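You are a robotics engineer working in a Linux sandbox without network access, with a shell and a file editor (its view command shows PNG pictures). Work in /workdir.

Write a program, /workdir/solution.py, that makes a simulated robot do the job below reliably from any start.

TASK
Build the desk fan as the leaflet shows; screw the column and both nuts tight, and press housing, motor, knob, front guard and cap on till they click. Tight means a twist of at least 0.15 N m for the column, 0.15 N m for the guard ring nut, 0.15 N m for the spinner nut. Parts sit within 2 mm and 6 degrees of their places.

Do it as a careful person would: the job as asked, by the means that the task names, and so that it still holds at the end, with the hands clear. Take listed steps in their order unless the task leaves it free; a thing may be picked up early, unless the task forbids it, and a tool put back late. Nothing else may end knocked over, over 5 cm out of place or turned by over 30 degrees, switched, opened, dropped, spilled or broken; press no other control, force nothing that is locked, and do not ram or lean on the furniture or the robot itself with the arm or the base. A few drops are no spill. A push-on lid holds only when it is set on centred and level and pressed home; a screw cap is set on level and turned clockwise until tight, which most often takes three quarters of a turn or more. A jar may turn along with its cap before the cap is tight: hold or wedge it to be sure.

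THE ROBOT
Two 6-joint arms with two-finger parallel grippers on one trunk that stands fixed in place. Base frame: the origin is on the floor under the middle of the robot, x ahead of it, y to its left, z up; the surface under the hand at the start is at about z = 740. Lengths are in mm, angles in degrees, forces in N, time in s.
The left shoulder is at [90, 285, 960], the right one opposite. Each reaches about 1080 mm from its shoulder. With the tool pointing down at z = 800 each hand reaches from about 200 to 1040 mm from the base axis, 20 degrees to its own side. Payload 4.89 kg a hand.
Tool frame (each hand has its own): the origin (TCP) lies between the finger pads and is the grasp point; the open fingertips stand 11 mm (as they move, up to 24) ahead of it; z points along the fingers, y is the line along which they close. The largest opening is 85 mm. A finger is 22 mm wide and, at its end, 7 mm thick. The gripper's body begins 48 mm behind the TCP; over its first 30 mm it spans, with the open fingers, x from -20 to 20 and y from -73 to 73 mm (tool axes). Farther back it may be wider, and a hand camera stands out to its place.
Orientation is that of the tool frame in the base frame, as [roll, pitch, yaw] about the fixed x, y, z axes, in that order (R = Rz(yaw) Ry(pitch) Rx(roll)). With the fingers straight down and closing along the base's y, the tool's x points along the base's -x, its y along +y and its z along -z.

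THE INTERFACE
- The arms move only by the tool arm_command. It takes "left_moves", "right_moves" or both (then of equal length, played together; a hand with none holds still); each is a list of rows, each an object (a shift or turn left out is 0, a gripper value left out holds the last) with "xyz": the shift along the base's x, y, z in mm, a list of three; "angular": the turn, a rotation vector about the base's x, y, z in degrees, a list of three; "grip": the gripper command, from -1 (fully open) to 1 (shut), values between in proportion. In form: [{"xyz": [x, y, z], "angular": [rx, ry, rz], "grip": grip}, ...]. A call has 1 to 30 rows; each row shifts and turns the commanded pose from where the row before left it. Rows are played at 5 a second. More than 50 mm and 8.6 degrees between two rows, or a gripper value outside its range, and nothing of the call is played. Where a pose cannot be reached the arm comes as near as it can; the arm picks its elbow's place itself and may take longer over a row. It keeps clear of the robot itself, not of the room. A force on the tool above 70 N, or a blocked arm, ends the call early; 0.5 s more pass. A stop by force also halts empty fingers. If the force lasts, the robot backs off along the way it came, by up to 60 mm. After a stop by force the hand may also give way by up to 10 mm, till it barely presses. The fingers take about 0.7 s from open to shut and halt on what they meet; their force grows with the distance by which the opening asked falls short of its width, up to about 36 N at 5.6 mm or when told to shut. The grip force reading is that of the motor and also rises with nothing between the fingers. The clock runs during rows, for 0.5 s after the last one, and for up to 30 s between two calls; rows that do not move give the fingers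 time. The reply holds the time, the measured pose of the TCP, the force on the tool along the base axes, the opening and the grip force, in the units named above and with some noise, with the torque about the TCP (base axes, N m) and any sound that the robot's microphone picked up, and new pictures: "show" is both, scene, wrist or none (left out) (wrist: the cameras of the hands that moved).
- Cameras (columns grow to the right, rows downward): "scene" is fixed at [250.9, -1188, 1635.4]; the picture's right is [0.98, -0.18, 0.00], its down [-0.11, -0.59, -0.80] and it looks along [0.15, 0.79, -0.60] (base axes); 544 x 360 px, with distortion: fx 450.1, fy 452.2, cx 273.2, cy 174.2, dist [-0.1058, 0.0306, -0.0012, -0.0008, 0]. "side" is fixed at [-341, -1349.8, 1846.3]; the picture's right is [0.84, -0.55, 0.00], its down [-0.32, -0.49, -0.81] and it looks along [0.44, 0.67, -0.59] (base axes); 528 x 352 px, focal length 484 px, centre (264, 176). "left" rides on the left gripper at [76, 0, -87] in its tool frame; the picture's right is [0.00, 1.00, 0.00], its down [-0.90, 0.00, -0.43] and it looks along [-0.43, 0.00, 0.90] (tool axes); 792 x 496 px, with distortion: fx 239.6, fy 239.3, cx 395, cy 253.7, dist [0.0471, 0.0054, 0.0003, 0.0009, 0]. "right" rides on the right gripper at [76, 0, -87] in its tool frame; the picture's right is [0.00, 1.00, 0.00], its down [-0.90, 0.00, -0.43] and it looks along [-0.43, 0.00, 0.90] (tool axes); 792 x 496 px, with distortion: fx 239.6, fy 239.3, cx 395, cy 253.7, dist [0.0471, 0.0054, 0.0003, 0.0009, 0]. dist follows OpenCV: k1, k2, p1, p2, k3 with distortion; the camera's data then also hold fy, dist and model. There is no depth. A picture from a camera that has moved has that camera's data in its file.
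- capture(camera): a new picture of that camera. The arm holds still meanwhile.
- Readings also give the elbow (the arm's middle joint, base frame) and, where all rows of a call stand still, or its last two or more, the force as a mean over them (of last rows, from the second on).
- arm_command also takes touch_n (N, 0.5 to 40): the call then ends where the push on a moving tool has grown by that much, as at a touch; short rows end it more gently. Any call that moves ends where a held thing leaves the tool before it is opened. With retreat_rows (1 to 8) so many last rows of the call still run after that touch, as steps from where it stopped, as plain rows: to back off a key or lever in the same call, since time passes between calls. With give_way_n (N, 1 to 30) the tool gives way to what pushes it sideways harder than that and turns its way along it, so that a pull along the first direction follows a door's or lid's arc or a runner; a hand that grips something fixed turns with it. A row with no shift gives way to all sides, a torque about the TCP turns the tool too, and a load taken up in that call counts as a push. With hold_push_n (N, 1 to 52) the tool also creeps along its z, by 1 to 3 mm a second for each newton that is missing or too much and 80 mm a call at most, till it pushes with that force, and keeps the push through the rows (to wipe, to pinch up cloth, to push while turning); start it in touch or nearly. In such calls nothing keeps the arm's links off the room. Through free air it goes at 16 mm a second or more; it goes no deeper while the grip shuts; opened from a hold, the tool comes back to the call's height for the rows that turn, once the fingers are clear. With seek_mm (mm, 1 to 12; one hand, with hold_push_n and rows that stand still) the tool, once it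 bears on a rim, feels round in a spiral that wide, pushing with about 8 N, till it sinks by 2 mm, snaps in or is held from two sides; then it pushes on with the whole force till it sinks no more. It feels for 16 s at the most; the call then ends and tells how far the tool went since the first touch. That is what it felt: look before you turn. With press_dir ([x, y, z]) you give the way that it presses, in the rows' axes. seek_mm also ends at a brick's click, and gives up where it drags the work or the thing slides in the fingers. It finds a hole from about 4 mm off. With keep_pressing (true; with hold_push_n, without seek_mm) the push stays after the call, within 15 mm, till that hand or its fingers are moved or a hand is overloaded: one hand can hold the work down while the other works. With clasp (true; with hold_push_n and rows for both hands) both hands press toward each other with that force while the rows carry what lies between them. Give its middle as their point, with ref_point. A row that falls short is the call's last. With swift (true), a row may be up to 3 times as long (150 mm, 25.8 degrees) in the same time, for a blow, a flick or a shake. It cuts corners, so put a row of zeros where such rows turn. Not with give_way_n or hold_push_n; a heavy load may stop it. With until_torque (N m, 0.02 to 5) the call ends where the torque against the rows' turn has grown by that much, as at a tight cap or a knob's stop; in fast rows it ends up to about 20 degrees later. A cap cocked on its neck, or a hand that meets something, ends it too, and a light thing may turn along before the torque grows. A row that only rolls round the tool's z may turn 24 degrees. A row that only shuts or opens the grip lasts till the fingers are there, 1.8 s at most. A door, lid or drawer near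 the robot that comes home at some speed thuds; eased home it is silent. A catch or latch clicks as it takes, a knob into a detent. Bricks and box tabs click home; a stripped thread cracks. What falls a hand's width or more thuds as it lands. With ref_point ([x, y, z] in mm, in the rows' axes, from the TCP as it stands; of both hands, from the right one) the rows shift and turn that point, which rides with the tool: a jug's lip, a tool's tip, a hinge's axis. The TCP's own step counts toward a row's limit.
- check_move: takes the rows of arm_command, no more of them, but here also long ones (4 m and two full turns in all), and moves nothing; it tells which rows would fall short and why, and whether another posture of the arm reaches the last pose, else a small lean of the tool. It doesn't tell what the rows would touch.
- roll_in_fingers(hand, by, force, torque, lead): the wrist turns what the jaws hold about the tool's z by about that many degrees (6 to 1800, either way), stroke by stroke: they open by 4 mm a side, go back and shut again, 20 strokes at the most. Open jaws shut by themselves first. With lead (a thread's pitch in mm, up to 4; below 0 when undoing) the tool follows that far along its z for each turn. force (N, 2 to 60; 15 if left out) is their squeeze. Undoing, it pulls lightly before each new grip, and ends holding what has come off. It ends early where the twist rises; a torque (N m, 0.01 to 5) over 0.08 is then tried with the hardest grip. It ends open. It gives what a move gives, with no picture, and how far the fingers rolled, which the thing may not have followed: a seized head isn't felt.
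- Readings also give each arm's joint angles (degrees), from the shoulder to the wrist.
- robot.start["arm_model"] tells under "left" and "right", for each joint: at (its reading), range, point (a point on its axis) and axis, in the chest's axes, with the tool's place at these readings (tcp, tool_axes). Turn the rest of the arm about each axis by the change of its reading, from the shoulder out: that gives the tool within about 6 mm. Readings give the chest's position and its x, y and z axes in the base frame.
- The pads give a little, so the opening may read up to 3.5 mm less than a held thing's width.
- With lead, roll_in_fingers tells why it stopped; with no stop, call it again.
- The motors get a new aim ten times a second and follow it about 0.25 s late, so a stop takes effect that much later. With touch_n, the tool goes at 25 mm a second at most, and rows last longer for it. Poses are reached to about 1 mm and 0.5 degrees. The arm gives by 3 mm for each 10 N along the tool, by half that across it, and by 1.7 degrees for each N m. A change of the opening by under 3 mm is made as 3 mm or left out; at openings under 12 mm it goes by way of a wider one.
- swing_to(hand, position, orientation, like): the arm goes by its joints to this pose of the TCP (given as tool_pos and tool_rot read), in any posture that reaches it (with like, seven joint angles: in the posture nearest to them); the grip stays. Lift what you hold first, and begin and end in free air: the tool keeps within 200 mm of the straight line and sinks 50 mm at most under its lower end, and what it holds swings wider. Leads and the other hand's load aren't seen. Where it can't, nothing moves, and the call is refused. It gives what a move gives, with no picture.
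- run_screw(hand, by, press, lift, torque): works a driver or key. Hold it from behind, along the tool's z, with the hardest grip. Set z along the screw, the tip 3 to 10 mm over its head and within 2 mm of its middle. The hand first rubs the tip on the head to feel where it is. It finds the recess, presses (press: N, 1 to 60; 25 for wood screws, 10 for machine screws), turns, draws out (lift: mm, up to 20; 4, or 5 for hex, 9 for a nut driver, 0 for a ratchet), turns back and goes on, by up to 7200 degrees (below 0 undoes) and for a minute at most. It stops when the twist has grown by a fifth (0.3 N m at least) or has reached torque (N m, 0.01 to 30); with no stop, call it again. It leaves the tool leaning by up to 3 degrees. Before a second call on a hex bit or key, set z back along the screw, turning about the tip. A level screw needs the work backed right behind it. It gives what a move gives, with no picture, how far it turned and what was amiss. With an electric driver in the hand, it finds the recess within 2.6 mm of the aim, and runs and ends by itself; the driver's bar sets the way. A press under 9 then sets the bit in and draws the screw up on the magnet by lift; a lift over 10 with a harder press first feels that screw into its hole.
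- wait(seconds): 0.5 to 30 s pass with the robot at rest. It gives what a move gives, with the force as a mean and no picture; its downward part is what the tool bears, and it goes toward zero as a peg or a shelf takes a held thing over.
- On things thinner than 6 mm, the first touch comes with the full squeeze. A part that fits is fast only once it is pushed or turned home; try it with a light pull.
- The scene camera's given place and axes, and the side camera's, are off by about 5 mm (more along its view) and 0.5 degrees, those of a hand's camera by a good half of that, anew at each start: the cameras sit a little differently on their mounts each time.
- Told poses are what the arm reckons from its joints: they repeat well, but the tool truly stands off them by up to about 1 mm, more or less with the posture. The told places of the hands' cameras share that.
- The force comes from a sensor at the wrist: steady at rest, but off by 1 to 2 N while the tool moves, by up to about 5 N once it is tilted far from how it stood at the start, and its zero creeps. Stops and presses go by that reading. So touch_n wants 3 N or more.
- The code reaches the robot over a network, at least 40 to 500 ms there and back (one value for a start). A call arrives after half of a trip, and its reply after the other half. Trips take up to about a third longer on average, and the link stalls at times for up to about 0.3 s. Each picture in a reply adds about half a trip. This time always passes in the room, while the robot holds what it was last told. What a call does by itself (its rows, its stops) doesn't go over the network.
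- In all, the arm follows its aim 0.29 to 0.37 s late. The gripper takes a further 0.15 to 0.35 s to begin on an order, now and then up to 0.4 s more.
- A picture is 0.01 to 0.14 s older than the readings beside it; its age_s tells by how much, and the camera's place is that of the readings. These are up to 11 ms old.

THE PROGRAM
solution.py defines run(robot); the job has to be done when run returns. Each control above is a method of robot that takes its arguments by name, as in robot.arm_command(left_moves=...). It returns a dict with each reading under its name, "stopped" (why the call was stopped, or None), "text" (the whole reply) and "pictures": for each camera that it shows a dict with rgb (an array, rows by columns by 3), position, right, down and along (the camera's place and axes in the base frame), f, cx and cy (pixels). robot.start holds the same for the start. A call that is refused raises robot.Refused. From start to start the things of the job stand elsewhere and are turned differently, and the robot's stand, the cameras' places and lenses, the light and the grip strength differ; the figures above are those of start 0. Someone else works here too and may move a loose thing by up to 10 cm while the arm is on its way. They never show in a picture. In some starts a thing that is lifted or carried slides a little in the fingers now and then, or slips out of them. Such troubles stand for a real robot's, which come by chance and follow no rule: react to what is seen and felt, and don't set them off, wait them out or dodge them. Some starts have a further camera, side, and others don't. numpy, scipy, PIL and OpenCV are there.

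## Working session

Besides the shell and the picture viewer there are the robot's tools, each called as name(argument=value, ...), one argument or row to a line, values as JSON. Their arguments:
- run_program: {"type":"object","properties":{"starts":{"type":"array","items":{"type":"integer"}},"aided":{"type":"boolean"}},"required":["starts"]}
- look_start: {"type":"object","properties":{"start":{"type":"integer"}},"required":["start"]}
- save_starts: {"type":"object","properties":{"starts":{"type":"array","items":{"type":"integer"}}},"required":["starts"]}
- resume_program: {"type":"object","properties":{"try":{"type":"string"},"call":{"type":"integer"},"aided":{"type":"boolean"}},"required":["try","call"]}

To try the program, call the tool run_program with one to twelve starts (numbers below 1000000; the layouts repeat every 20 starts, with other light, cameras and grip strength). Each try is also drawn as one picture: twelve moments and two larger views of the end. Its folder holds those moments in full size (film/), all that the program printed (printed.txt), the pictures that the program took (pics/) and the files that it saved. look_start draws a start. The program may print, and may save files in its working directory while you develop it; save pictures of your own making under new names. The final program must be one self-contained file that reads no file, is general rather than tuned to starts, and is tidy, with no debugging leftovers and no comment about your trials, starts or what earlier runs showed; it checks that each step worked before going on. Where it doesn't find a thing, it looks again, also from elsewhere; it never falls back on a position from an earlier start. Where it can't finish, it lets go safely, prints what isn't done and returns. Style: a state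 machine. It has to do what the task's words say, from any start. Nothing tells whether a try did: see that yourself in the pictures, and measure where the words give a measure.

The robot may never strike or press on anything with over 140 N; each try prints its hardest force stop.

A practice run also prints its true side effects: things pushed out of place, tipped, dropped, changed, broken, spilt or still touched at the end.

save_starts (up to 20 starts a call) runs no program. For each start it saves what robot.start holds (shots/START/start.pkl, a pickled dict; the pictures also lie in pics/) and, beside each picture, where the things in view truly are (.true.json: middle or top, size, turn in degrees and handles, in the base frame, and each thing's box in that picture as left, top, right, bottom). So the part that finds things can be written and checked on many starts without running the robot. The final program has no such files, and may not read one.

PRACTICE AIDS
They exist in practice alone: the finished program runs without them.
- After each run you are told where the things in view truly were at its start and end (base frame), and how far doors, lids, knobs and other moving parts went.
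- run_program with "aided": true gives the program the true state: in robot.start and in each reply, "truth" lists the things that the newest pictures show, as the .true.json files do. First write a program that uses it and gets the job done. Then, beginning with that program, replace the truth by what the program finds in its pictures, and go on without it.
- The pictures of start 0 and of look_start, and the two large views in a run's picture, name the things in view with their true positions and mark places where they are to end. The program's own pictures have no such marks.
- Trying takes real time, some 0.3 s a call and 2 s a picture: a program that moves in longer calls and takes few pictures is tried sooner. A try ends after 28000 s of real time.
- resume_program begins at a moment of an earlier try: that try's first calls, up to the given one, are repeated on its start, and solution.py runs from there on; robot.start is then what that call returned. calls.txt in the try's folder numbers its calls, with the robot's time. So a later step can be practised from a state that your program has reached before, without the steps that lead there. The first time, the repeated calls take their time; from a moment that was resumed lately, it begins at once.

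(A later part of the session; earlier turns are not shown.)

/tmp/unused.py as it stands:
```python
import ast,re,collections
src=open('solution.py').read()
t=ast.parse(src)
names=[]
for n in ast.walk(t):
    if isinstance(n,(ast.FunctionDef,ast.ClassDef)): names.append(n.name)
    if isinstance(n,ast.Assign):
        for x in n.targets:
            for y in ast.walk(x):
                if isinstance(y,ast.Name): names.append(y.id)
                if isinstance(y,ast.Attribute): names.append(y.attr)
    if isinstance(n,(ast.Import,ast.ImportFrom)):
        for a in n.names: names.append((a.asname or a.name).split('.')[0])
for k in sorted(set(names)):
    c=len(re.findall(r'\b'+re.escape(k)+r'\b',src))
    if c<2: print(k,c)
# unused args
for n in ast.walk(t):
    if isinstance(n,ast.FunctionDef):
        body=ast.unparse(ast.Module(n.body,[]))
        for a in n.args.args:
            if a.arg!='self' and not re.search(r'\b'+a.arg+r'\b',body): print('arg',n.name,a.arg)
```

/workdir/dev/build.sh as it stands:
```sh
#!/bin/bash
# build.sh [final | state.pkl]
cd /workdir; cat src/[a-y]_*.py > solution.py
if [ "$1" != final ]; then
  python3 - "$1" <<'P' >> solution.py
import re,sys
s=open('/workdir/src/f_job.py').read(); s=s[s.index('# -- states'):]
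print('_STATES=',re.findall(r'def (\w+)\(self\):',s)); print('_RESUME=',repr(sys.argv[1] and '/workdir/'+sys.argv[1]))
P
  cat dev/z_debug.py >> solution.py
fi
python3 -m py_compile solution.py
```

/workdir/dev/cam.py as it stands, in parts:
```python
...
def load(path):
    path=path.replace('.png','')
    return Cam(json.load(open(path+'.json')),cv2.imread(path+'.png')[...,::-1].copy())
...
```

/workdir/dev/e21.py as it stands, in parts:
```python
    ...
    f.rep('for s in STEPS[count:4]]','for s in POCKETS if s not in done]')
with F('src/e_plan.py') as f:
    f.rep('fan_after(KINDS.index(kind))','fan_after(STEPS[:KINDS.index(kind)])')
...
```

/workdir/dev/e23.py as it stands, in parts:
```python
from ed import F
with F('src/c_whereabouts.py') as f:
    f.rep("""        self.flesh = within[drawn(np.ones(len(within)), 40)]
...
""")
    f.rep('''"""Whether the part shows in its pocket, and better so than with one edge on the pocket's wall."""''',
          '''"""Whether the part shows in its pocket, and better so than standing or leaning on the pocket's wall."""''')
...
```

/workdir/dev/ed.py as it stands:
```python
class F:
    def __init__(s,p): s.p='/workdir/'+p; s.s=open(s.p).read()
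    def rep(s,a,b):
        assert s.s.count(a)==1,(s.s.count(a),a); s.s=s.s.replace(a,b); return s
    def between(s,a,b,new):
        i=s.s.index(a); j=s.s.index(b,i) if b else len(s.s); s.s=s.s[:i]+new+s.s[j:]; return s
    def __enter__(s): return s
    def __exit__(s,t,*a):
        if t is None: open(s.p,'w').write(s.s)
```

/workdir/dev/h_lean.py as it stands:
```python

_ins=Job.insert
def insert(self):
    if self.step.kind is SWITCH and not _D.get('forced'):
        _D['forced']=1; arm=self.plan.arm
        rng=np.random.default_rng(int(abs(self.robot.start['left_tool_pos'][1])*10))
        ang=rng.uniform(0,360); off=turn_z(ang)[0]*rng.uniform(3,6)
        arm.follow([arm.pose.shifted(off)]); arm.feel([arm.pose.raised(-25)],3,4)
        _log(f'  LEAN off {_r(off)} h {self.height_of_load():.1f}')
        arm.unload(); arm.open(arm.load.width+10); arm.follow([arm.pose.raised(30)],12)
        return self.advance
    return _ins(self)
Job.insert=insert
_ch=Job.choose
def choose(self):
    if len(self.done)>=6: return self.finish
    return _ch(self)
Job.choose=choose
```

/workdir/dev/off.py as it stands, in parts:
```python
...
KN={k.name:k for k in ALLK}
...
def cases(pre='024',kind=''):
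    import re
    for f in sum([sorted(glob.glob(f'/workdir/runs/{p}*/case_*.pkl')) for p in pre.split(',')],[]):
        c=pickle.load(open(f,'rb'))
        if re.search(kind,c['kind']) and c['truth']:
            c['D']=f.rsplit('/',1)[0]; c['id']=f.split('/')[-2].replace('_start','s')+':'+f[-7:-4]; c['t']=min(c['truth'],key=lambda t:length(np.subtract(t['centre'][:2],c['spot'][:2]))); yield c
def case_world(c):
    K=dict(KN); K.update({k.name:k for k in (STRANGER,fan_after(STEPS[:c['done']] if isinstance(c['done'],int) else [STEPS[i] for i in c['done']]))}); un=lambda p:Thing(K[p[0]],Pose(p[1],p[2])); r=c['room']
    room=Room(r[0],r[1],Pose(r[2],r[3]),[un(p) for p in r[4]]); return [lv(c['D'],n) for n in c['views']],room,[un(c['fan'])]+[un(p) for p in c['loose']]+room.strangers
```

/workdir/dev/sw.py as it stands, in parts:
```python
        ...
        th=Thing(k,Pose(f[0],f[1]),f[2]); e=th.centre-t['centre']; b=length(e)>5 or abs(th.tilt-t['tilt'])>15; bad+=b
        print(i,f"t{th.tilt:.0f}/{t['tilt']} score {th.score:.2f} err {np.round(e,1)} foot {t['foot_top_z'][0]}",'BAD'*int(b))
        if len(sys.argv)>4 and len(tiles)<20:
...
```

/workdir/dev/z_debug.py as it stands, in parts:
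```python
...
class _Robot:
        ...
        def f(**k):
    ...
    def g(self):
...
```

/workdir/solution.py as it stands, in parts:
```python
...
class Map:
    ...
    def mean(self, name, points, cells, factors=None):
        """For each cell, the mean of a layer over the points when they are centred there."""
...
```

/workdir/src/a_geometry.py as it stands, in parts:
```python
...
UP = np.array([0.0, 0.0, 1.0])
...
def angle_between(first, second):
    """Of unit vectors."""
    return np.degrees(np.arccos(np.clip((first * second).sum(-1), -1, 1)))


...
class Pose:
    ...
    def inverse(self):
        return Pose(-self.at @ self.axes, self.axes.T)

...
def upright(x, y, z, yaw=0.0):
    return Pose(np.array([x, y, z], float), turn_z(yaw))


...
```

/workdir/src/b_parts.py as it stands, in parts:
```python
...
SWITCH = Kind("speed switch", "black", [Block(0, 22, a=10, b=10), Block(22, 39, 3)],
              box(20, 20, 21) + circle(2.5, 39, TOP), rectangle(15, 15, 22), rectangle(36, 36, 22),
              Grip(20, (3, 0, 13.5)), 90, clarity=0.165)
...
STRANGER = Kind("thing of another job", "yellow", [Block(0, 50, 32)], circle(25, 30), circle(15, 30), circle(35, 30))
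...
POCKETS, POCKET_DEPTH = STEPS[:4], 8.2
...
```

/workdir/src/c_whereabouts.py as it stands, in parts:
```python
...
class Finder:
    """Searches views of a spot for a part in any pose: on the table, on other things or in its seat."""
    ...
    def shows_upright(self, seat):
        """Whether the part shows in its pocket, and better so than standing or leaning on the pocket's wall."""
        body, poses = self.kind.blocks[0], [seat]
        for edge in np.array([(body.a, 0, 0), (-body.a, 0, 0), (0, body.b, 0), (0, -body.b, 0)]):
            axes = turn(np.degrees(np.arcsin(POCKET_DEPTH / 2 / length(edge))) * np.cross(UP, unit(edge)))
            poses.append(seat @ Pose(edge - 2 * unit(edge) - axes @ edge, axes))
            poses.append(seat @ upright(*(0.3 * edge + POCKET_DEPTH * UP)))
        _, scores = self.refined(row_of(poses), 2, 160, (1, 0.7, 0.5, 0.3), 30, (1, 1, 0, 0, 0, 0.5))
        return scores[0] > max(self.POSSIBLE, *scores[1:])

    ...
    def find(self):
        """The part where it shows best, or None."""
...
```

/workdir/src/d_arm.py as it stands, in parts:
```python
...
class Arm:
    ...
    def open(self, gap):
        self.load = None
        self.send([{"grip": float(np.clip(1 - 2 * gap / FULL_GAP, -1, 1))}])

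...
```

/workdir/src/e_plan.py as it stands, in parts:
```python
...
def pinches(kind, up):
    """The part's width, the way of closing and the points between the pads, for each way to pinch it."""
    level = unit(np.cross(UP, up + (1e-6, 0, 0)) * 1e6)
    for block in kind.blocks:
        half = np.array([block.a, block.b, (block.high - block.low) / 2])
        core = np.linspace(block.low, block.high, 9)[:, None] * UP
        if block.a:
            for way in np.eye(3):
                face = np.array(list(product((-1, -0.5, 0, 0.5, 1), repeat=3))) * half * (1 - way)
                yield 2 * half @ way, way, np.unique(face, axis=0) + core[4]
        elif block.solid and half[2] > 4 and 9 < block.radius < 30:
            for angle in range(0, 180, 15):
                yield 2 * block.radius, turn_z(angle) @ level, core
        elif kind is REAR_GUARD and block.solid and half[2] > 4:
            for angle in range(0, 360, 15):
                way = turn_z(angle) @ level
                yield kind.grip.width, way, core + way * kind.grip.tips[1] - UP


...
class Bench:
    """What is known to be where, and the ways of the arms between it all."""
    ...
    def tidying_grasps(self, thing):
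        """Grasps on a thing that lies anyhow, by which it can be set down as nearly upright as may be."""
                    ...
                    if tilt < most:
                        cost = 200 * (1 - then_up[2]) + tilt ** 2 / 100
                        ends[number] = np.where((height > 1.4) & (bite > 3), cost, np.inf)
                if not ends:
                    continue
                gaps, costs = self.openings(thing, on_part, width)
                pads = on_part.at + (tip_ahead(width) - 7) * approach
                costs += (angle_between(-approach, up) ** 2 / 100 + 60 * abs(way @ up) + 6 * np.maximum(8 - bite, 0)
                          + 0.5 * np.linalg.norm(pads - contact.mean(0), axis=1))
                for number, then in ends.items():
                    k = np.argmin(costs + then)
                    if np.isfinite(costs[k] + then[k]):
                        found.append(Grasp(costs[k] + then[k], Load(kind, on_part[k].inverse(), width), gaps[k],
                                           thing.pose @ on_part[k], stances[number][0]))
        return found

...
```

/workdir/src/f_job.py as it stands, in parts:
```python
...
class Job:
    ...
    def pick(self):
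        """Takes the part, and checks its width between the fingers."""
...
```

```bash
cd /workdir/dev && cat > e24.py <<'E'
from ed import F
with F('src/c_whereabouts.py') as f:
    f.rep("than standing or leaning on the pocket's wall","than with one edge on the pocket's wall")
    f.rep("""            poses.append(seat @ upright(*(0.3 * edge + POCKET_DEPTH * UP)))
""","")
with F('src/e_plan.py') as f:
    f.rep("elif block.solid and half[2] > 4 and 9 < block.radius < 30:","elif block.solid and half[2] > 4 and (9 < block.radius < 30 or kind is SWITCH):")
E
python3 e24.py; cat > sw2.py <<'E'
from off import *
import sys
class R:
    start=pickle.load(open(glob.glob('/workdir/shots/*/start.pkl')[0],'rb'))
for c in list(cases(sys.argv[1],sys.argv[2]))[::int(sys.argv[3])]:
    V,room,things=case_world(c); k=KN[c['kind']]; things=[t for t in things if t.kind is not k]
    th=Finder(V,k,c['spot'],room,things).find()
    b=Bench([]); b.room=room; b.fan=things[0]; b.loose=[t for t in things[1:] if t.kind is not STRANGER]+[th]
    t0=time.time(); G=sorted(b.tidying_grasps(th),key=lambda g:g.cost)
    print(c['id'],f't{th.tilt:.0f}',len(G),f'{time.time()-t0:.1f}s',[(int(g.cost),g.load.width,g.gap,int(angle_between(-g.pick.axes[:,2],UP)),np.round(g.up,1).tolist(),np.round(g.load.held.inverse().at,0).tolist()) for g in G[:2]],flush=True)
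E
python3 sw2.py 060_start3,060_start6,060_start17,060_start8 switch 4
```

```text
060s3:058 t28 283 2.3s [(23, 6, np.float64(22.0), 13, [0.0, 0.0, 1.0], [-2.0, 0.0, 53.0]), (23, 6, np.float64(22.0), 13, [0.0, 0.0, 1.0], [-2.0, 0.0, 53.0])]
060s3:078 t57 110 0.7s [(40, 6, np.float64(22.0), 27, [0.0, 0.0, 1.0], [4.0, 7.0, 52.0]), (40, 6, np.float64(22.0), 27, [0.0, 0.0, 1.0], [4.0, 7.0, 52.0])]
060s3:098 t60 0 0.5s []
060s3:130 t56 114 0.7s [(45, 6, np.float64(22.0), 14, [-0.0, 0.0, 1.0], [10.0, -6.0, 50.0]), (45, 6, np.float64(22.0), 14, [-0.0, 0.0, 1.0], [10.0, -6.0, 50.0])]
060s3:162 t93 43 0.6s [(77, np.float64(20.0), np.float64(36.0), 38, [-0.0, 0.0, 1.0], [0.0, -26.0, 24.0]), (78, np.float64(20.0), np.float64(36.0), 52, [-0.0, 0.0, 1.0], [0.0, -25.0, 27.0])]
060s6:065 t36 167 1.2s [(15, 6, np.float64(22.0), 14, [-0.0, 0.0, 1.0], [4.0, -3.0, 53.0]), (15, 6, np.float64(22.0), 14, [-0.0, 0.0, 1.0], [4.0, -3.0, 53.0])]
060s6:085 t53 111 0.8s [(39, 6, np.float64(22.0), 26, [-0.0, 0.0, 1.0], [5.0, -3.0, 52.0]), (39, 6, np.float64(22.0), 26, [-0.0, 0.0, 1.0], [5.0, -3.0, 52.0])]
060s6:117 t55 114 0.8s [(31, 6, np.float64(22.0), 27, [0.0, 0.0, 1.0], [9.0, 6.0, 50.0]), (31, 6, np.float64(22.0), 27, [0.0, 0.0, 1.0], [9.0, 6.0, 50.0])]
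060s6:149 t57 108 0.8s [(35, 6, np.float64(22.0), 26, [0.0, 0.0, 1.0], [-9.0, -6.0, 50.0]), (35, 6, np.float64(22.0), 26, [0.0, 0.0, 1.0], [-9.0, -6.0, 50.0])]
060s6:169 t57 112 0.7s [(34, 6, np.float64(22.0), 27, [0.0, 0.0, 1.0], [-9.0, -6.0, 50.0]), (34, 6, np.float64(22.0), 27, [0.0, 0.0, 1.0], [-9.0, -6.0, 50.0])]
060s6:201 t57 114 0.7s [(34, 6, np.float64(22.0), 26, [0.0, 0.0, 1.0], [-9.0, -6.0, 50.0]), (34, 6, np.float64(22.0), 26, [0.0, 0.0, 1.0], [-9.0, -6.0, 50.0])]
060s6:233 t57 113 0.7s [(36, 6, np.float64(22.0), 26, [0.0, 0.0, 1.0], [-9.0, -6.0, 50.0]), (36, 6, np.float64(22.0), 26, [0.0, 0.0, 1.0], [-9.0, -6.0, 50.0])]
060s6:265 t58 109 0.7s [(37, 6, np.float64(22.0), 13, [0.0, 0.0, 1.0], [-11.0, -7.0, 49.0]), (37, 6, np.float64(22.0), 13, [0.0, 0.0, 1.0], [-11.0, -7.0, 49.0])]
060s6:297 t58 107 0.7s [(34, 6, np.float64(22.0), 27, [0.0, 0.0, 1.0], [-10.0, -6.0, 50.0]), (34, 6, np.float64(22.0), 27, [0.0, 0.0, 1.0], [-10.0, -6.0, 50.0])]
060s6:317 t57 108 0.7s [(35, 6, np.float64(22.0), 26, [0.0, 0.0, 1.0], [-9.0, -6.0, 50.0]), (35, 6, np.float64(22.0), 26, [0.0, 0.0, 1.0], [-9.0, -6.0, 50.0])]
060s6:349 t43 160 1.1s [(23, 6, np.float64(22.0), 14, [-0.0, 0.0, 1.0], [6.0, -5.0, 52.0]), (23, 6, np.float64(22.0), 14, [-0.0, 0.0, 1.0], [6.0, -5.0, 52.0])]
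060s6:381 t56 112 0.9s [(51, 6, np.float64(22.0), 26, [0.0, 0.0, 1.0], [-6.0, -11.0, 53.0]), (51, 6, np.float64(22.0), 26, [0.0, 0.0, 1.0], [-6.0, -11.0, 53.0])]
060s6:413 t56 113 0.8s [(35, 6, np.float64(22.0), 26, [0.0, 0.0, 1.0], [-9.0, -6.0, 50.0]), (35, 6, np.float64(22.0), 26, [0.0, 0.0, 1.0], [-9.0, -6.0, 50.0])]
060s17:047 t29 150 1.3s [(11, 6, np.float64(22.0), 13, [0.0, 0.0, 1.0], [-6.0, -0.0, 52.0]), (11, 6, np.float64(22.0), 13, [0.0, 0.0, 1.0], [-6.0, -0.0, 52.0])]
060s8:068 t56 122 0.8s [(34, 6, np.float64(22.0), 26, [0.0, 0.0, 1.0], [-9.0, -6.0, 50.0]), (34, 6, np.float64(22.0), 26, [0.0, 0.0, 1.0], [-9.0, -6.0, 50.0])]
```

```bash
cd /workdir/dev && cat > e25.py <<'E'
from ed import F
with F('src/e_plan.py') as f:
    f.rep("""                          + 0.5 * np.linalg.norm(pads - contact.mean(0), axis=1))""","""                          + 0.5 * np.linalg.norm(pads - contact.mean(0), axis=1) + 30 * (width < 8))""")
E
python3 e25.py; sed -i 's/len(self.done)>=6/len(self.done)>=5/' h_lean.py; ./build.sh; cat h_lean.py >> ../solution.py; python3 -m py_compile ../solution.py && echo ok
```

```text
ok
```

run_program(
  starts=[3,6,8,1],
  aided=true,
)

```text
start 3: the program ran to its end; ended at 610 s after 257 calls; force stops 0; side effects: none; picture: runs/061_start3/film.png
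truly, at the start (base frame, mm): desk fan base middle [549.0, 34.0, 769.0], turned -14.0 degrees; ballast weight middle [491.0, 219.0, 751.0], turned -168.0 degrees; ballast weight middle [635.0, 438.0, 751.0], turned 157.0 degrees; battery pack middle [678.0, 324.0, 751.0], turned -150.0 degrees; speed switch middle [542.0, 235.0, 759.0], turned -21.0 degrees; base cover middle [724.0, 126.0, 755.0], turned 175.0 degrees; rear guard middle [795.0, 337.0, 760.0], turned -94.0 degrees; propeller middle [743.0, -171.0, 752.0], turned -31.0 degrees; column middle [495.0, 374.0, 754.0], turned 150.0 degrees; speed knob middle [768.0, -14.0, 747.0], turned -102.0 degrees; motor housing middle [566.0, -141.0, 770.0], turned -84.0 degrees; desk fan motor middle [482.0, -163.0, 778.0], turned -53.0 degrees; guard ring nut middle [489.0, -327.0, 746.0], turned -151.0 degrees; spinner nut middle [518.0, -421.0, 749.0], turned -117.0 degrees; front guard middle [718.0, -402.0, 767.0], turned -117.0 degrees; hub cap middle [699.0, 18.0, 747.0], turned -94.0 degrees
truly, at the end (base frame, mm): desk fan base middle [549.0, 37.0, 769.0], turned -14.0 degrees; ballast weight middle [580.0, 29.0, 755.0], turned 166.0 degrees; ballast weight middle [518.0, 46.0, 755.0], turned -14.0 degrees; battery pack middle [557.0, 69.0, 755.0], turned 166.0 degrees; speed switch middle [540.0, 3.0, 763.0], turned 76.0 degrees; base cover middle [549.0, 38.0, 769.0], turned -15.0 degrees; rear guard middle [795.0, 337.0, 760.0], turned -94.0 degrees; propeller middle [743.0, -171.0, 752.0], turned -31.0 degrees; column middle [495.0, 374.0, 754.0], turned 150.0 degrees; speed knob middle [768.0, -14.0, 747.0], turned -102.0 degrees; motor housing middle [566.0, -141.0, 770.0], turned -84.0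 degrees; desk fan motor middle [482.0, -163.0, 778.0], turned -53.0 degrees; guard ring nut middle [489.0, -327.0, 746.0], turned -151.0 degrees; spinner nut middle [518.0, -421.0, 749.0], turned -117.0 degrees; front guard middle [718.0, -402.0, 767.0], turned -117.0 degrees; hub cap middle [640.0, 240.0, 747.0], turned -53.0 degrees
the speed switch does not stand upright in its pocket
not fitted: speed knob, column, motor housing, motor, rear guard, guard ring nut, propeller, spinner nut, front guard, hub cap

start 6: the program ran to its end; ended at 572 s after 257 calls; force stops 0; side effects: none; picture: runs/061_start6/film.png
truly, at the start (base frame, mm): desk fan base middle [718.0, -30.0, 769.0], turned -86.0 degrees; ballast weight middle [573.0, -5.0, 751.0], turned 53.0 degrees; ballast weight middle [643.0, 144.0, 751.0], turned 36.0 degrees; battery pack middle [666.0, 69.0, 751.0], turned -4.0 degrees; speed switch middle [636.0, 301.0, 759.0], turned -144.0 degrees; base cover middle [813.0, 152.0, 755.0], turned -71.0 degrees; rear guard middle [818.0, 344.0, 760.0], turned -86.0 degrees; propeller middle [816.0, -213.0, 752.0], turned 98.0 degrees; column middle [626.0, 235.0, 773.0], turned -50.0 degrees; speed knob middle [866.0, -12.0, 747.0], turned -53.0 degrees; motor housing middle [598.0, -82.0, 770.0], turned -108.0 degrees; desk fan motor middle [576.0, -218.0, 754.0], turned -69.0 degrees; guard ring nut middle [650.0, -258.0, 746.0], turned -115.0 degrees; spinner nut middle [653.0, -362.0, 749.0], turned -68.0 degrees; front guard middle [834.0, -391.0, 767.0], turned -95.0 degrees; hub cap middle [836.0, -101.0, 747.0], turned -68.0 degrees
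truly, at the end (base frame, mm): desk fan base middle [722.0, -29.0, 769.0], turned -86.0 degrees; ballast weight middle [725.0, -61.0, 755.0], turned -86.0 degrees; ballast weight middle [719.0, 3.0, 755.0], turned 94.0 degrees; battery pack middle [754.0, -27.0, 755.0], turned -86.0 degrees; speed switch middle [685.0, -31.0, 763.0], turned -176.0 degrees; base cover middle [722.0, -29.0, 769.0], turned -86.0 degrees; rear guard middle [818.0, 344.0, 760.0], turned -86.0 degrees; propeller middle [816.0, -213.0, 752.0], turned 98.0 degrees; column middle [626.0, 235.0, 773.0], turned -50.0 degrees; speed knob middle [866.0, -12.0, 747.0], turned -53.0 degrees; motor housing middle [598.0, -82.0, 770.0], turned -108.0 degrees; desk fan motor middle [576.0, -218.0, 754.0], turned -69.0 degrees; guard ring nut middle [650.0, -258.0, 746.0], turned -115.0 degrees; spinner nut middle [653.0, -362.0, 749.0], turned -68.0 degrees; front guard middle [834.0, -391.0, 767.0], turned -95.0 degrees; hub cap middle [720.0, -300.0, 747.0], turned -48.0 degrees
the speed switch does not stand upright in its pocket
not fitted: speed knob, column, motor housing, motor, rear guard, guard ring nut, propeller, spinner nut, front guard, hub cap

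start 8: the program ran to its end; ended at 670 s after 284 calls; force stops 0; side effects: none; picture: runs/061_start8/film.png
truly, at the start (base frame, mm): desk fan base middle [745.0, 35.0, 769.0], turned -90.0 degrees; ballast weight middle [628.0, 190.0, 751.0], turned -100.0 degrees; ballast weight middle [640.0, 138.0, 751.0], turned -94.0 degrees; battery pack middle [651.0, 338.0, 751.0], turned 93.0 degrees; speed switch middle [567.0, 149.0, 759.0], turned -32.0 degrees; base cover middle [810.0, 196.0, 755.0], turned -97.0 degrees; rear guard middle [789.0, 388.0, 760.0], turned 177.0 degrees; propeller middle [832.0, -143.0, 752.0], turned 117.0 degrees; column middle [652.0, 399.0, 773.0], turned -91.0 degrees; speed knob middle [845.0, 64.0, 747.0], turned -97.0 degrees; motor housing middle [621.0, 26.0, 770.0], turned 116.0 degrees; desk fan motor middle [688.0, -166.0, 778.0], turned -90.0 degrees; guard ring nut middle [661.0, -261.0, 746.0], turned -66.0 degrees; spinner nut middle [600.0, -350.0, 749.0], turned -61.0 degrees; front guard middle [802.0, -322.0, 767.0], turned -78.0 degrees; hub cap middle [870.0, -7.0, 747.0], turned -142.0 degrees
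truly, at the end (base frame, mm): desk fan base middle [747.0, 34.0, 769.0], turned -91.0 degrees; ballast weight middle [748.0, 66.0, 755.0], turned -91.0 degrees; ballast weight middle [747.0, 2.0, 755.0], turned 89.0 degrees; battery pack middle [781.0, 34.0, 755.0], turned 89.0 degrees; speed switch middle [712.0, 35.0, 763.0], turned 89.0 degrees; base cover middle [748.0, 35.0, 769.0], turned -90.0 degrees; rear guard middle [789.0, 388.0, 760.0], turned 177.0 degrees; propeller middle [832.0, -143.0, 752.0], turned 117.0 degrees; column middle [652.0, 399.0, 773.0], turned -91.0 degrees; speed knob middle [845.0, 64.0, 747.0], turned -97.0 degrees; motor housing middle [621.0, 26.0, 770.0], turned 116.0 degrees; desk fan motor middle [688.0, -166.0, 778.0], turned -90.0 degrees; guard ring nut middle [661.0, -261.0, 746.0], turned -66.0 degrees; spinner nut middle [600.0, -350.0, 749.0], turned -61.0 degrees; front guard middle [802.0, -322.0, 767.0], turned -78.0 degrees; hub cap middle [607.0, -140.0, 747.0], turned -142.0 degrees
carry: the ballast weight slipped out of the fingers
the speed switch does not stand upright in its pocket
not fitted: speed knob, column, motor housing, motor, rear guard, guard ring nut, propeller, spinner nut, front guard, hub cap

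start 1: the program ran to its end; ended at 446 s after 216 calls; force stops 0; side effects: none; picture: runs/061_start1/film.png
truly, at the start (base frame, mm): desk fan base middle [701.0, 28.0, 769.0], turned -95.0 degrees; ballast weight middle [764.0, -129.0, 751.0], turned 37.0 degrees; ballast weight middle [642.0, 143.0, 751.0], turned 68.0 degrees; battery pack middle [678.0, 192.0, 751.0], turned 8.0 degrees; speed switch middle [901.0, 126.0, 759.0], turned -167.0 degrees; base cover middle [803.0, 183.0, 755.0], turned -94.0 degrees; rear guard middle [843.0, 384.0, 760.0], turned -101.0 degrees; propeller middle [870.0, -145.0, 752.0], turned 180.0 degrees; column middle [637.0, 376.0, 773.0], turned -112.0 degrees; speed knob middle [915.0, 58.0, 747.0], turned -88.0 degrees; motor housing middle [675.0, -122.0, 770.0], turned -69.0 degrees; desk fan motor middle [598.0, -94.0, 778.0], turned -62.0 degrees; guard ring nut middle [604.0, -258.0, 746.0], turned -97.0 degrees; spinner nut middle [641.0, -328.0, 749.0], turned -133.0 degrees; front guard middle [782.0, -297.0, 767.0], turned -87.0 degrees; hub cap middle [902.0, -31.0, 747.0], turned -93.0 degrees
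truly, at the end (base frame, mm): desk fan base middle [706.0, 28.0, 769.0], turned -95.0 degrees; ballast weight middle [708.0, 60.0, 755.0], turned 85.0 degrees; ballast weight middle [703.0, -5.0, 755.0], turned -95.0 degrees; battery pack middle [739.0, 24.0, 755.0], turned -95.0 degrees; speed switch middle [670.0, 31.0, 763.0], turned -5.0 degrees; base cover middle [705.0, 28.0, 769.0], turned -96.0 degrees; rear guard middle [843.0, 384.0, 760.0], turned -101.0 degrees; propeller middle [870.0, -145.0, 752.0], turned 180.0 degrees; column middle [637.0, 376.0, 773.0], turned -112.0 degrees; speed knob middle [915.0, 58.0, 747.0], turned -88.0 degrees; motor housing middle [675.0, -122.0, 770.0], turned -69.0 degrees; desk fan motor middle [598.0, -94.0, 778.0], turned -62.0 degrees; guard ring nut middle [604.0, -258.0, 746.0], turned -97.0 degrees; spinner nut middle [641.0, -328.0, 749.0], turned -133.0 degrees; front guard middle [782.0, -297.0, 767.0], turned -87.0 degrees; hub cap middle [902.0, -31.0, 747.0], turned -93.0 degrees
the speed switch does not stand upright in its pocket
not fitted: speed knob, column, motor housing, motor, rear guard, guard ring nut, propeller, spinner nut, front guard, hub cap
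```

```bash
cd /workdir && dev/build.sh final && awk 'length>120' solution.py; python3 /tmp/unused.py; cp solution.py dev/final_v4.py; wc solution.py
```

```text
__add__ 1
__getitem__ 1
__matmul__ 1
__post_init__ 1
  2430  14569 124368 solution.py
```

run_program(
  starts=[229,230,231,232,233,234,236,237,243,246],
)

```text
start 229: the program ran to its end; ended at 1489 s after 612 calls; force stops 0; side effects: none; picture: runs/062_start229/film.png
truly, at the start (base frame, mm): desk fan base middle [580.0, 12.0, 769.0], turned 155.0 degrees; ballast weight middle [722.0, -59.0, 751.0], turned 14.0 degrees; ballast weight middle [753.0, 2.0, 751.0], turned -90.0 degrees; battery pack middle [640.0, 176.0, 751.0], turned -145.0 degrees; speed switch middle [690.0, 336.0, 759.0], turned 14.0 degrees; base cover middle [828.0, 127.0, 755.0], turned 66.0 degrees; rear guard middle [895.0, 345.0, 760.0], turned -73.0 degrees; propeller middle [850.0, -177.0, 752.0], turned 10.0 degrees; column middle [755.0, 371.0, 754.0], turned -110.0 degrees; speed knob middle [895.0, -16.0, 747.0], turned -155.0 degrees; motor housing middle [628.0, -131.0, 770.0], turned -93.0 degrees; desk fan motor middle [654.0, -228.0, 754.0], turned -151.0 degrees; guard ring nut middle [625.0, -310.0, 746.0], turned -83.0 degrees; spinner nut middle [578.0, -248.0, 749.0], turned -44.0 degrees; front guard middle [861.0, -372.0, 767.0], turned -66.0 degrees; hub cap middle [881.0, -73.0, 747.0], turned 96.0 degrees
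truly, at the end (base frame, mm): desk fan base middle [584.0, 10.0, 769.0], turned 155.0 degrees; ballast weight middle [613.0, -5.0, 755.0], turned -25.0 degrees; ballast weight middle [555.0, 23.0, 755.0], turned -26.0 degrees; battery pack middle [570.0, -21.0, 755.0], turned -25.0 degrees; base cover middle [584.0, 9.0, 769.0], turned 155.0 degrees; rear guard middle [584.0, 11.0, 904.0], turned -101.0 degrees; propeller middle [584.0, 12.0, 924.0], turned 12.0 degrees; column middle [584.0, 10.0, 817.0], turned 122.0 degrees; speed knob middle [599.0, 42.0, 782.0], turned -99.0 degrees; motor housing middle [584.0, 10.0, 869.0], turned -76.0 degrees; desk fan motor middle [584.0, 10.0, 910.0], turned 136.0 degrees; guard ring nut middle [584.0, 10.0, 893.0], turned -54.0 degrees; spinner nut middle [584.0, 10.0, 945.0], turned -68.0 degrees; front guard middle [584.0, 11.0, 945.0], turned -28.0 degrees; hub cap middle [584.0, 11.0, 970.0], turned 102.0 degrees
carry: the ballast weight slipped out of the fingers
the fan is built

start 230: the program ran to its end; ended at 1478 s after 663 calls; force stops 0; side effects: none; picture: runs/062_start230/film.png
truly, at the start (base frame, mm): desk fan base middle [699.0, -8.0, 769.0], turned -88.0 degrees; ballast weight middle [587.0, 56.0, 751.0], turned -63.0 degrees; ballast weight middle [685.0, 455.0, 751.0], turned 62.0 degrees; battery pack middle [545.0, 131.0, 751.0], turned -72.0 degrees; speed switch middle [594.0, 385.0, 759.0], turned -135.0 degrees; base cover middle [738.0, 151.0, 755.0], turned -75.0 degrees; rear guard middle [765.0, 320.0, 760.0], turned -90.0 degrees; propeller middle [807.0, -169.0, 752.0], turned -104.0 degrees; column middle [616.0, 316.0, 754.0], turned -171.0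 degrees; speed knob middle [850.0, 13.0, 747.0], turned -62.0 degrees; motor housing middle [628.0, -175.0, 770.0], turned -137.0 degrees; desk fan motor middle [701.0, -128.0, 778.0], turned -67.0 degrees; guard ring nut middle [609.0, -295.0, 746.0], turned -180.0 degrees; spinner nut middle [592.0, -371.0, 749.0], turned -76.0 degrees; front guard middle [808.0, -373.0, 767.0], turned -53.0 degrees; hub cap middle [841.0, -50.0, 747.0], turned -85.0 degrees
truly, at the end (base frame, mm): desk fan base middle [700.0, -5.0, 769.0], turned -89.0 degrees; ballast weight middle [700.0, -36.0, 755.0], turned 91.0 degrees; ballast weight middle [699.0, 28.0, 755.0], turned 91.0 degrees; battery pack middle [732.0, -4.0, 755.0], turned 91.0 degrees; speed switch middle [664.0, -5.0, 763.0], turned -179.0 degrees; base cover middle [700.0, -4.0, 769.0], turned -89.0 degrees; rear guard middle [699.0, -4.0, 904.0], turned -120.0 degrees; propeller middle [701.0, -6.0, 924.0], turned -99.0 degrees; column middle [700.0, -5.0, 817.0], turned -138.0 degrees; speed knob middle [664.0, -5.0, 782.0], turned -106.0 degrees; motor housing middle [700.0, -5.0, 869.0], turned -125.0 degrees; desk fan motor middle [700.0, -5.0, 910.0], turned -59.0 degrees; guard ring nut middle [700.0, -5.0, 893.0], turned -172.0 degrees; spinner nut middle [700.0, -5.0, 945.0], turned -70.0 degrees; front guard middle [699.0, -4.0, 945.0], turned -23.0 degrees; hub cap middle [699.0, -4.0, 970.0], turned -34.0 degrees
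carry: the battery pack slipped out of the fingers
carry: the motor slipped out of the fingers
the fan is built

start 231: the program ran to its end; ended at 1262 s after 572 calls; force stops 0; side effects: none; picture: runs/062_start231/film.png
truly, at the start (base frame, mm): desk fan base middle [745.0, -30.0, 769.0], turned 0.0 degrees; ballast weight middle [590.0, -32.0, 751.0], turned 144.0 degrees; ballast weight middle [927.0, 29.0, 751.0], turned 47.0 degrees; battery pack middle [651.0, 337.0, 751.0], turned -178.0 degrees; speed switch middle [732.0, 74.0, 759.0], turned 159.0 degrees; base cover middle [857.0, 147.0, 755.0], turned -14.0 degrees; rear guard middle [914.0, 323.0, 760.0], turned 100.0 degrees; propeller middle [866.0, -177.0, 752.0], turned -83.0 degrees; column middle [596.0, 360.0, 773.0], turned -58.0 degrees; speed knob middle [841.0, 3.0, 747.0], turned -91.0 degrees; motor housing middle [625.0, -115.0, 770.0], turned -78.0 degrees; desk fan motor middle [688.0, -237.0, 778.0], turned -70.0 degrees; guard ring nut middle [646.0, -318.0, 746.0], turned -122.0 degrees; spinner nut middle [656.0, -415.0, 749.0], turned -90.0 degrees; front guard middle [787.0, -401.0, 767.0], turned -83.0 degrees; hub cap middle [905.0, -60.0, 747.0], turned 20.0 degrees
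truly, at the end (base frame, mm): desk fan base middle [749.0, -32.0, 769.0], turned -2.0 degrees; ballast weight middle [780.0, -34.0, 755.0], turned -2.0 degrees; ballast weight middle [717.0, -32.0, 755.0], turned 178.0 degrees; battery pack middle [750.0, 1.0, 755.0], turned 178.0 degrees; speed switch middle [748.0, -68.0, 763.0], turned -2.0 degrees; base cover middle [749.0, -33.0, 769.0], turned -3.0 degrees; rear guard middle [750.0, -33.0, 904.0], turned 70.0 degrees; propeller middle [751.0, -33.0, 924.0], turned -84.0 degrees; column middle [749.0, -32.0, 817.0], turned -103.0 degrees; speed knob middle [748.0, -68.0, 782.0], turned -78.0 degrees; motor housing middle [749.0, -32.0, 869.0], turned -80.0 degrees; desk fan motor middle [749.0, -32.0, 910.0], turned -60.0 degrees; guard ring nut middle [749.0, -32.0, 893.0], turned -114.0 degrees; spinner nut middle [749.0, -32.0, 945.0], turned -89.0 degrees; front guard middle [750.0, -33.0, 945.0], turned -57.0 degrees; hub cap middle [750.0, -33.0, 970.0], turned 72.0 degrees
verify: the spinner nut does not show in its seat
the fan is built

start 232: the program ran to its end; ended at 1333 s after 624 calls; force stops 0; side effects: none; picture: runs/062_start232/film.png
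truly, at the start (base frame, mm): desk fan base middle [598.0, 48.0, 769.0], turned -3.0 degrees; ballast weight middle [570.0, 209.0, 751.0], turned 95.0 degrees; ballast weight middle [517.0, 308.0, 751.0], turned -73.0 degrees; battery pack middle [621.0, 343.0, 751.0], turned -75.0 degrees; speed switch middle [494.0, 79.0, 759.0], turned 150.0 degrees; base cover middle [762.0, 143.0, 755.0], turned -168.0 degrees; rear guard middle [758.0, 357.0, 760.0], turned -103.0 degrees; propeller middle [702.0, -192.0, 752.0], turned 138.0 degrees; column middle [513.0, 376.0, 773.0], turned -111.0 degrees; speed knob middle [693.0, -1.0, 747.0], turned -102.0 degrees; motor housing middle [538.0, -150.0, 770.0], turned 95.0 degrees; desk fan motor middle [534.0, -255.0, 778.0], turned -109.0 degrees; guard ring nut middle [540.0, -337.0, 746.0], turned -74.0 degrees; spinner nut middle [459.0, -270.0, 749.0], turned -99.0 degrees; front guard middle [761.0, -381.0, 767.0], turned -107.0 degrees; hub cap middle [786.0, -62.0, 747.0], turned 60.0 degrees
truly, at the end (base frame, mm): desk fan base middle [601.0, 49.0, 769.0], turned -5.0 degrees; ballast weight middle [632.0, 46.0, 755.0], turned -4.0 degrees; ballast weight middle [569.0, 51.0, 755.0], turned -5.0 degrees; battery pack middle [603.0, 82.0, 755.0], turned -5.0 degrees; speed switch middle [597.0, 13.0, 763.0], turned -5.0 degrees; base cover middle [601.0, 48.0, 769.0], turned -4.0 degrees; rear guard middle [601.0, 48.0, 904.0], turned -151.0 degrees; propeller middle [599.0, 48.0, 924.0], turned 140.0 degrees; column middle [601.0, 49.0, 817.0], turned -158.0 degrees; speed knob middle [597.0, 13.0, 782.0], turned -31.0 degrees; motor housing middle [601.0, 49.0, 869.0], turned 105.0 degrees; desk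 fan motor middle [601.0, 49.0, 910.0], turned -4.0 degrees; guard ring nut middle [601.0, 49.0, 893.0], turned -61.0 degrees; spinner nut middle [601.0, 49.0, 945.0], turned -117.0 degrees; front guard middle [601.0, 48.0, 945.0], turned -74.0 degrees; hub cap middle [601.0, 48.0, 970.0], turned 63.0 degrees
carry: the speed switch slipped out of the fingers
carry: the motor slipped out of the fingers
carry: the motor slipped out of the fingers
the fan is built

start 233: the program ran to its end; ended at 1246 s after 556 calls; force stops 0; side effects: none; picture: runs/062_start233/film.png
truly, at the start (base frame, mm): desk fan base middle [653.0, 106.0, 769.0], turned -158.0 degrees; ballast weight middle [645.0, 453.0, 751.0], turned 120.0 degrees; ballast weight middle [798.0, 435.0, 751.0], turned 119.0 degrees; battery pack middle [738.0, -110.0, 751.0], turned -19.0 degrees; speed switch middle [598.0, 219.0, 759.0], turned -43.0 degrees; base cover middle [843.0, 139.0, 755.0], turned 104.0 degrees; rear guard middle [786.0, 313.0, 760.0], turned -88.0 degrees; propeller middle [835.0, -223.0, 752.0], turned -86.0 degrees; column middle [579.0, 372.0, 773.0], turned -100.0 degrees; speed knob middle [836.0, -41.0, 747.0], turned -56.0 degrees; motor housing middle [622.0, -38.0, 770.0], turned -87.0 degrees; desk fan motor middle [662.0, -244.0, 778.0], turned -91.0 degrees; guard ring nut middle [720.0, -254.0, 746.0], turned -8.0 degrees; spinner nut middle [661.0, -430.0, 749.0], turned -78.0 degrees; front guard middle [798.0, -381.0, 767.0], turned -92.0 degrees; hub cap middle [842.0, -103.0, 747.0], turned -100.0 degrees
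truly, at the end (base frame, mm): desk fan base middle [657.0, 107.0, 769.0], turned -159.0 degrees; ballast weight middle [687.0, 118.0, 755.0], turned -159.0 degrees; battery pack middle [668.0, 76.0, 755.0], turned -159.0 degrees; speed switch middle [644.0, 140.0, 763.0], turned 21.0 degrees; base cover middle [657.0, 107.0, 769.0], turned -159.0 degrees; rear guard middle [656.0, 107.0, 904.0], turned -117.0 degrees; propeller middle [659.0, 107.0, 924.0], turned -68.0 degrees; column middle [657.0, 107.0, 817.0], turned -139.0 degrees; speed knob middle [644.0, 140.0, 782.0], turned -81.0 degrees; motor housing middle [657.0, 107.0, 869.0], turned -86.0 degrees; desk fan motor middle [657.0, 107.0, 910.0], turned -74.0 degrees; guard ring nut middle [657.0, 107.0, 893.0], turned -5.0 degrees; spinner nut middle [657.0, 107.0, 945.0], turned -79.0 degrees; front guard middle [656.0, 107.0, 945.0], turned -46.0 degrees; hub cap middle [656.0, 107.0, 970.0], turned -85.0 degrees
the fan is built

start 234: the program ran to its end; ended at 1255 s after 574 calls; force stops 0; side effects: none; picture: runs/062_start234/film.png
truly, at the start (base frame, mm): desk fan base middle [615.0, -38.0, 769.0], turned -90.0 degrees; ballast weight middle [541.0, 136.0, 751.0], turned 119.0 degrees; ballast weight middle [472.0, 358.0, 751.0], turned 160.0 degrees; battery pack middle [484.0, 74.0, 751.0], turned 31.0 degrees; speed switch middle [629.0, 253.0, 759.0], turned -134.0 degrees; base cover middle [667.0, 135.0, 755.0], turned 156.0 degrees; rear guard middle [750.0, 331.0, 760.0], turned -86.0 degrees; propeller middle [672.0, -187.0, 752.0], turned -14.0 degrees; column middle [603.0, 309.0, 754.0], turned -175.0 degrees; speed knob middle [804.0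, 61.0, 747.0], turned -39.0 degrees; motor housing middle [479.0, -79.0, 770.0], turned -76.0 degrees; desk fan motor middle [468.0, -159.0, 778.0], turned -121.0 degrees; guard ring nut middle [515.0, -234.0, 746.0], turned -86.0 degrees; spinner nut middle [546.0, -411.0, 749.0], turned -125.0 degrees; front guard middle [746.0, -359.0, 767.0], turned -82.0 degrees; hub cap middle [719.0, 8.0, 747.0], turned -81.0 degrees
truly, at the end (base frame, mm): desk fan base middle [622.0, -39.0, 769.0], turned -85.0 degrees; ballast weight middle [619.0, -7.0, 755.0], turned 95.0 degrees; ballast weight middle [625.0, -70.0, 755.0], turned -85.0 degrees; battery pack middle [655.0, -36.0, 755.0], turned -85.0 degrees; speed switch middle [586.0, -42.0, 763.0], turned 5.0 degrees; base cover middle [622.0, -39.0, 769.0], turned -86.0 degrees; rear guard middle [622.0, -39.0, 904.0], turned -123.0 degrees; propeller middle [623.0, -37.0, 924.0], turned -8.0 degrees; column middle [622.0, -39.0, 817.0], turned -151.0 degrees; speed knob middle [586.0, -42.0, 782.0], turned 21.0 degrees; motor housing middle [622.0, -39.0, 869.0], turned -76.0 degrees; desk fan motor middle [622.0, -39.0, 910.0], turned -123.0 degrees; guard ring nut middle [622.0, -39.0, 893.0], turned -79.0 degrees; spinner nut middle [622.0, -39.0, 945.0], turned -98.0 degrees; front guard middle [622.0, -39.0, 945.0], turned -53.0 degrees; hub cap middle [622.0, -39.0, 970.0], turned -46.0 degrees
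the fan is built

start 236: the program ran to its end; ended at 1156 s after 535 calls; force stops 0; side effects: none; picture: runs/062_start236/film.png
truly, at the start (base frame, mm): desk fan base middle [539.0, 90.0, 769.0], turned 114.0 degrees; ballast weight middle [716.0, 79.0, 751.0], turned -129.0 degrees; ballast weight middle [625.0, 369.0, 751.0], turned -30.0 degrees; battery pack middle [531.0, 388.0, 751.0], turned 102.0 degrees; speed switch middle [802.0, 242.0, 759.0], turned 154.0 degrees; base cover middle [618.0, 258.0, 755.0], turned 94.0 degrees; rear guard middle [804.0, 451.0, 760.0], turned -62.0 degrees; propeller middle [789.0, -80.0, 752.0], turned -80.0 degrees; column middle [615.0, 484.0, 754.0], turned -173.0 degrees; speed knob middle [854.0, 189.0, 747.0], turned -30.0 degrees; motor housing middle [648.0, -81.0, 770.0], turned -63.0 degrees; desk fan motor middle [532.0, -44.0, 778.0], turned -113.0 degrees; guard ring nut middle [555.0, -196.0, 746.0], turned -63.0 degrees; spinner nut middle [641.0, -283.0, 749.0], turned -53.0 degrees; front guard middle [827.0, -280.0, 767.0], turned -117.0 degrees; hub cap middle [732.0, 159.0, 747.0], turned -80.0 degrees
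truly, at the end (base frame, mm): desk fan base middle [540.0, 90.0, 769.0], turned 108.0 degrees; ballast weight middle [550.0, 59.0, 755.0], turned 107.0 degrees; ballast weight middle [530.0, 120.0, 755.0], turned -73.0 degrees; battery pack middle [509.0, 79.0, 755.0], turned -73.0 degrees; speed switch middle [575.0, 100.0, 763.0], turned 108.0 degrees; base cover middle [541.0, 90.0, 769.0], turned 108.0 degrees; rear guard middle [541.0, 90.0, 904.0], turned -95.0 degrees; propeller middle [542.0, 90.0, 924.0], turned -74.0 degrees; column middle [540.0, 90.0, 817.0], turned -138.0 degrees; speed knob middle [575.0, 100.0, 782.0], turned -58.0 degrees; motor housing middle [540.0, 90.0, 869.0], turned -47.0 degrees; desk fan motor middle [540.0, 90.0, 910.0], turned -114.0 degrees; guard ring nut middle [540.0, 90.0, 893.0], turned -64.0 degrees; spinner nut middle [540.0, 90.0, 945.0], turned -61.0 degrees; front guard middle [541.0, 90.0, 945.0], turned -79.0 degrees; hub cap middle [541.0, 90.0, 970.0], turned -86.0 degrees
the fan is built

start 237: the program ran to its end; ended at 1484 s after 602 calls; force stops 0; side effects: none; picture: runs/062_start237/film.png
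truly, at the start (base frame, mm): desk fan base middle [675.0, -11.0, 769.0], turned -77.0 degrees; ballast weight middle [532.0, -22.0, 751.0], turned 90.0 degrees; ballast weight middle [532.0, 199.0, 751.0], turned -69.0 degrees; battery pack middle [544.0, 362.0, 751.0], turned 47.0 degrees; speed switch middle [630.0, 301.0, 759.0], turned -152.0 degrees; base cover middle [741.0, 159.0, 755.0], turned -91.0 degrees; rear guard middle [826.0, 354.0, 760.0], turned -66.0 degrees; propeller middle [721.0, -178.0, 752.0], turned -30.0 degrees; column middle [606.0, 358.0, 773.0], turned -53.0 degrees; speed knob middle [780.0, 38.0, 747.0], turned 114.0 degrees; motor housing middle [540.0, -98.0, 770.0], turned -113.0 degrees; desk fan motor middle [591.0, -232.0, 754.0], turned 138.0 degrees; guard ring nut middle [551.0, -331.0, 746.0], turned -83.0 degrees; spinner nut middle [601.0, -407.0, 749.0], turned -114.0 degrees; front guard middle [765.0, -364.0, 767.0], turned -91.0 degrees; hub cap middle [861.0, -25.0, 747.0], turned -80.0 degrees
truly, at the end (base frame, mm): desk fan base middle [681.0, -13.0, 769.0], turned -77.0 degrees; ballast weight middle [689.0, -45.0, 755.0], turned -77.0 degrees; ballast weight middle [675.0, 17.0, 755.0], turned -77.0 degrees; battery pack middle [714.0, -6.0, 755.0], turned -77.0 degrees; speed switch middle [646.0, -22.0, 763.0], turned 12.0 degrees; base cover middle [681.0, -14.0, 769.0], turned -77.0 degrees; rear guard middle [682.0, -14.0, 904.0], turned -103.0 degrees; propeller middle [683.0, -12.0, 924.0], turned -29.0 degrees; column middle [681.0, -13.0, 817.0], turned -99.0 degrees; speed knob middle [646.0, -22.0, 782.0], turned 111.0 degrees; motor housing middle [681.0, -13.0, 869.0], turned -109.0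 degrees; desk fan motor middle [681.0, -13.0, 910.0], turned -120.0 degrees; guard ring nut middle [681.0, -13.0, 893.0], turned -73.0 degrees; spinner nut middle [681.0, -13.0, 945.0], turned -124.0 degrees; front guard middle [682.0, -14.0, 945.0], turned -61.0 degrees; hub cap middle [682.0, -14.0, 970.0], turned -39.0 degrees
pick: the fingers did not close on the motor housing
move_aside: the hub cap slipped out of the fingers
the fan is built

start 243: the program ran to its end; ended at 1475 s after 612 calls; force stops 0; side effects: none; picture: runs/062_start243/film.png
truly, at the start (base frame, mm): desk fan base middle [549.0, 34.0, 769.0], turned -14.0 degrees; ballast weight middle [491.0, 219.0, 751.0], turned -168.0 degrees; ballast weight middle [635.0, 438.0, 751.0], turned 157.0 degrees; battery pack middle [678.0, 324.0, 751.0], turned -150.0 degrees; speed switch middle [542.0, 235.0, 759.0], turned -21.0 degrees; base cover middle [724.0, 126.0, 755.0], turned 175.0 degrees; rear guard middle [795.0, 337.0, 760.0], turned -94.0 degrees; propeller middle [743.0, -171.0, 752.0], turned -31.0 degrees; column middle [495.0, 374.0, 754.0], turned 150.0 degrees; speed knob middle [768.0, -14.0, 747.0], turned -102.0 degrees; motor housing middle [566.0, -141.0, 770.0], turned -84.0 degrees; desk fan motor middle [482.0, -163.0, 778.0], turned -53.0 degrees; guard ring nut middle [489.0, -327.0, 746.0], turned -151.0 degrees; spinner nut middle [518.0, -421.0, 749.0], turned -117.0 degrees; front guard middle [718.0, -402.0, 767.0], turned -117.0 degrees; hub cap middle [699.0, 18.0, 747.0], turned -94.0 degrees
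truly, at the end (base frame, mm): desk fan base middle [549.0, 38.0, 769.0], turned -15.0 degrees; ballast weight middle [580.0, 29.0, 755.0], turned 165.0 degrees; battery pack middle [557.0, 69.0, 755.0], turned 165.0 degrees; speed switch middle [539.0, 3.0, 763.0], turned 165.0 degrees; base cover middle [549.0, 37.0, 769.0], turned -15.0 degrees; rear guard middle [548.0, 38.0, 904.0], turned -128.0 degrees; propeller middle [551.0, 39.0, 924.0], turned -34.0 degrees; column middle [549.0, 38.0, 817.0], turned -127.0 degrees; speed knob middle [539.0, 3.0, 782.0], turned -41.0 degrees; motor housing middle [549.0, 38.0, 869.0], turned -72.0 degrees; desk fan motor middle [549.0, 38.0, 910.0], turned -44.0 degrees; guard ring nut middle [549.0, 38.0, 893.0], turned -145.0 degrees; spinner nut middle [549.0, 38.0, 945.0], turned -115.0 degrees; front guard middle [548.0, 38.0, 945.0], turned -72.0 degrees; hub cap middle [548.0, 38.0, 970.0], turned -72.0 degrees
verify: the rear guard does not show in its seat
the fan is built

start 246: the program ran to its end; ended at 1516 s after 713 calls; force stops 0; side effects: none; picture: runs/062_start246/film.png
truly, at the start (base frame, mm): desk fan base middle [718.0, -30.0, 769.0], turned -86.0 degrees; ballast weight middle [573.0, -5.0, 751.0], turned 53.0 degrees; ballast weight middle [643.0, 144.0, 751.0], turned 36.0 degrees; battery pack middle [666.0, 69.0, 751.0], turned -4.0 degrees; speed switch middle [636.0, 301.0, 759.0], turned -144.0 degrees; base cover middle [813.0, 152.0, 755.0], turned -71.0 degrees; rear guard middle [818.0, 344.0, 760.0], turned -86.0 degrees; propeller middle [816.0, -213.0, 752.0], turned 98.0 degrees; column middle [626.0, 235.0, 773.0], turned -50.0 degrees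; speed knob middle [866.0, -12.0, 747.0], turned -53.0 degrees; motor housing middle [598.0, -82.0, 770.0], turned -108.0 degrees; desk fan motor middle [576.0, -218.0, 754.0], turned -69.0 degrees; guard ring nut middle [650.0, -258.0, 746.0], turned -115.0 degrees; spinner nut middle [653.0, -362.0, 749.0], turned -68.0 degrees; front guard middle [834.0, -391.0, 767.0], turned -95.0 degrees; hub cap middle [836.0, -101.0, 747.0], turned -68.0 degrees
truly, at the end (base frame, mm): desk fan base middle [723.0, -26.0, 769.0], turned -87.0 degrees; ballast weight middle [724.0, -57.0, 755.0], turned -88.0 degrees; battery pack middle [756.0, -24.0, 755.0], turned -88.0 degrees; speed switch middle [686.0, -27.0, 763.0], turned 2.0 degrees; base cover middle [723.0, -25.0, 769.0], turned -88.0 degrees; rear guard middle [723.0, -25.0, 904.0], turned -122.0 degrees; propeller middle [721.0, -25.0, 924.0], turned 91.0 degrees; column middle [723.0, -26.0, 817.0], turned -89.0 degrees; speed knob middle [686.0, -27.0, 782.0], turned 79.0 degrees; motor housing middle [723.0, -26.0, 869.0], turned -108.0 degrees; desk fan motor middle [723.0, -26.0, 910.0], turned 171.0 degrees; guard ring nut middle [723.0, -26.0, 893.0], turned -119.0 degrees; spinner nut middle [723.0, -26.0, 945.0], turned -87.0 degrees; front guard middle [723.0, -25.0, 945.0], turned -65.0 degrees; hub cap middle [723.0, -25.0, 970.0], turned -82.0 degrees
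carry: the speed knob slipped out of the fingers
press: the motor does not click
carry: the rear guard slipped out of the fingers
the fan is built
```

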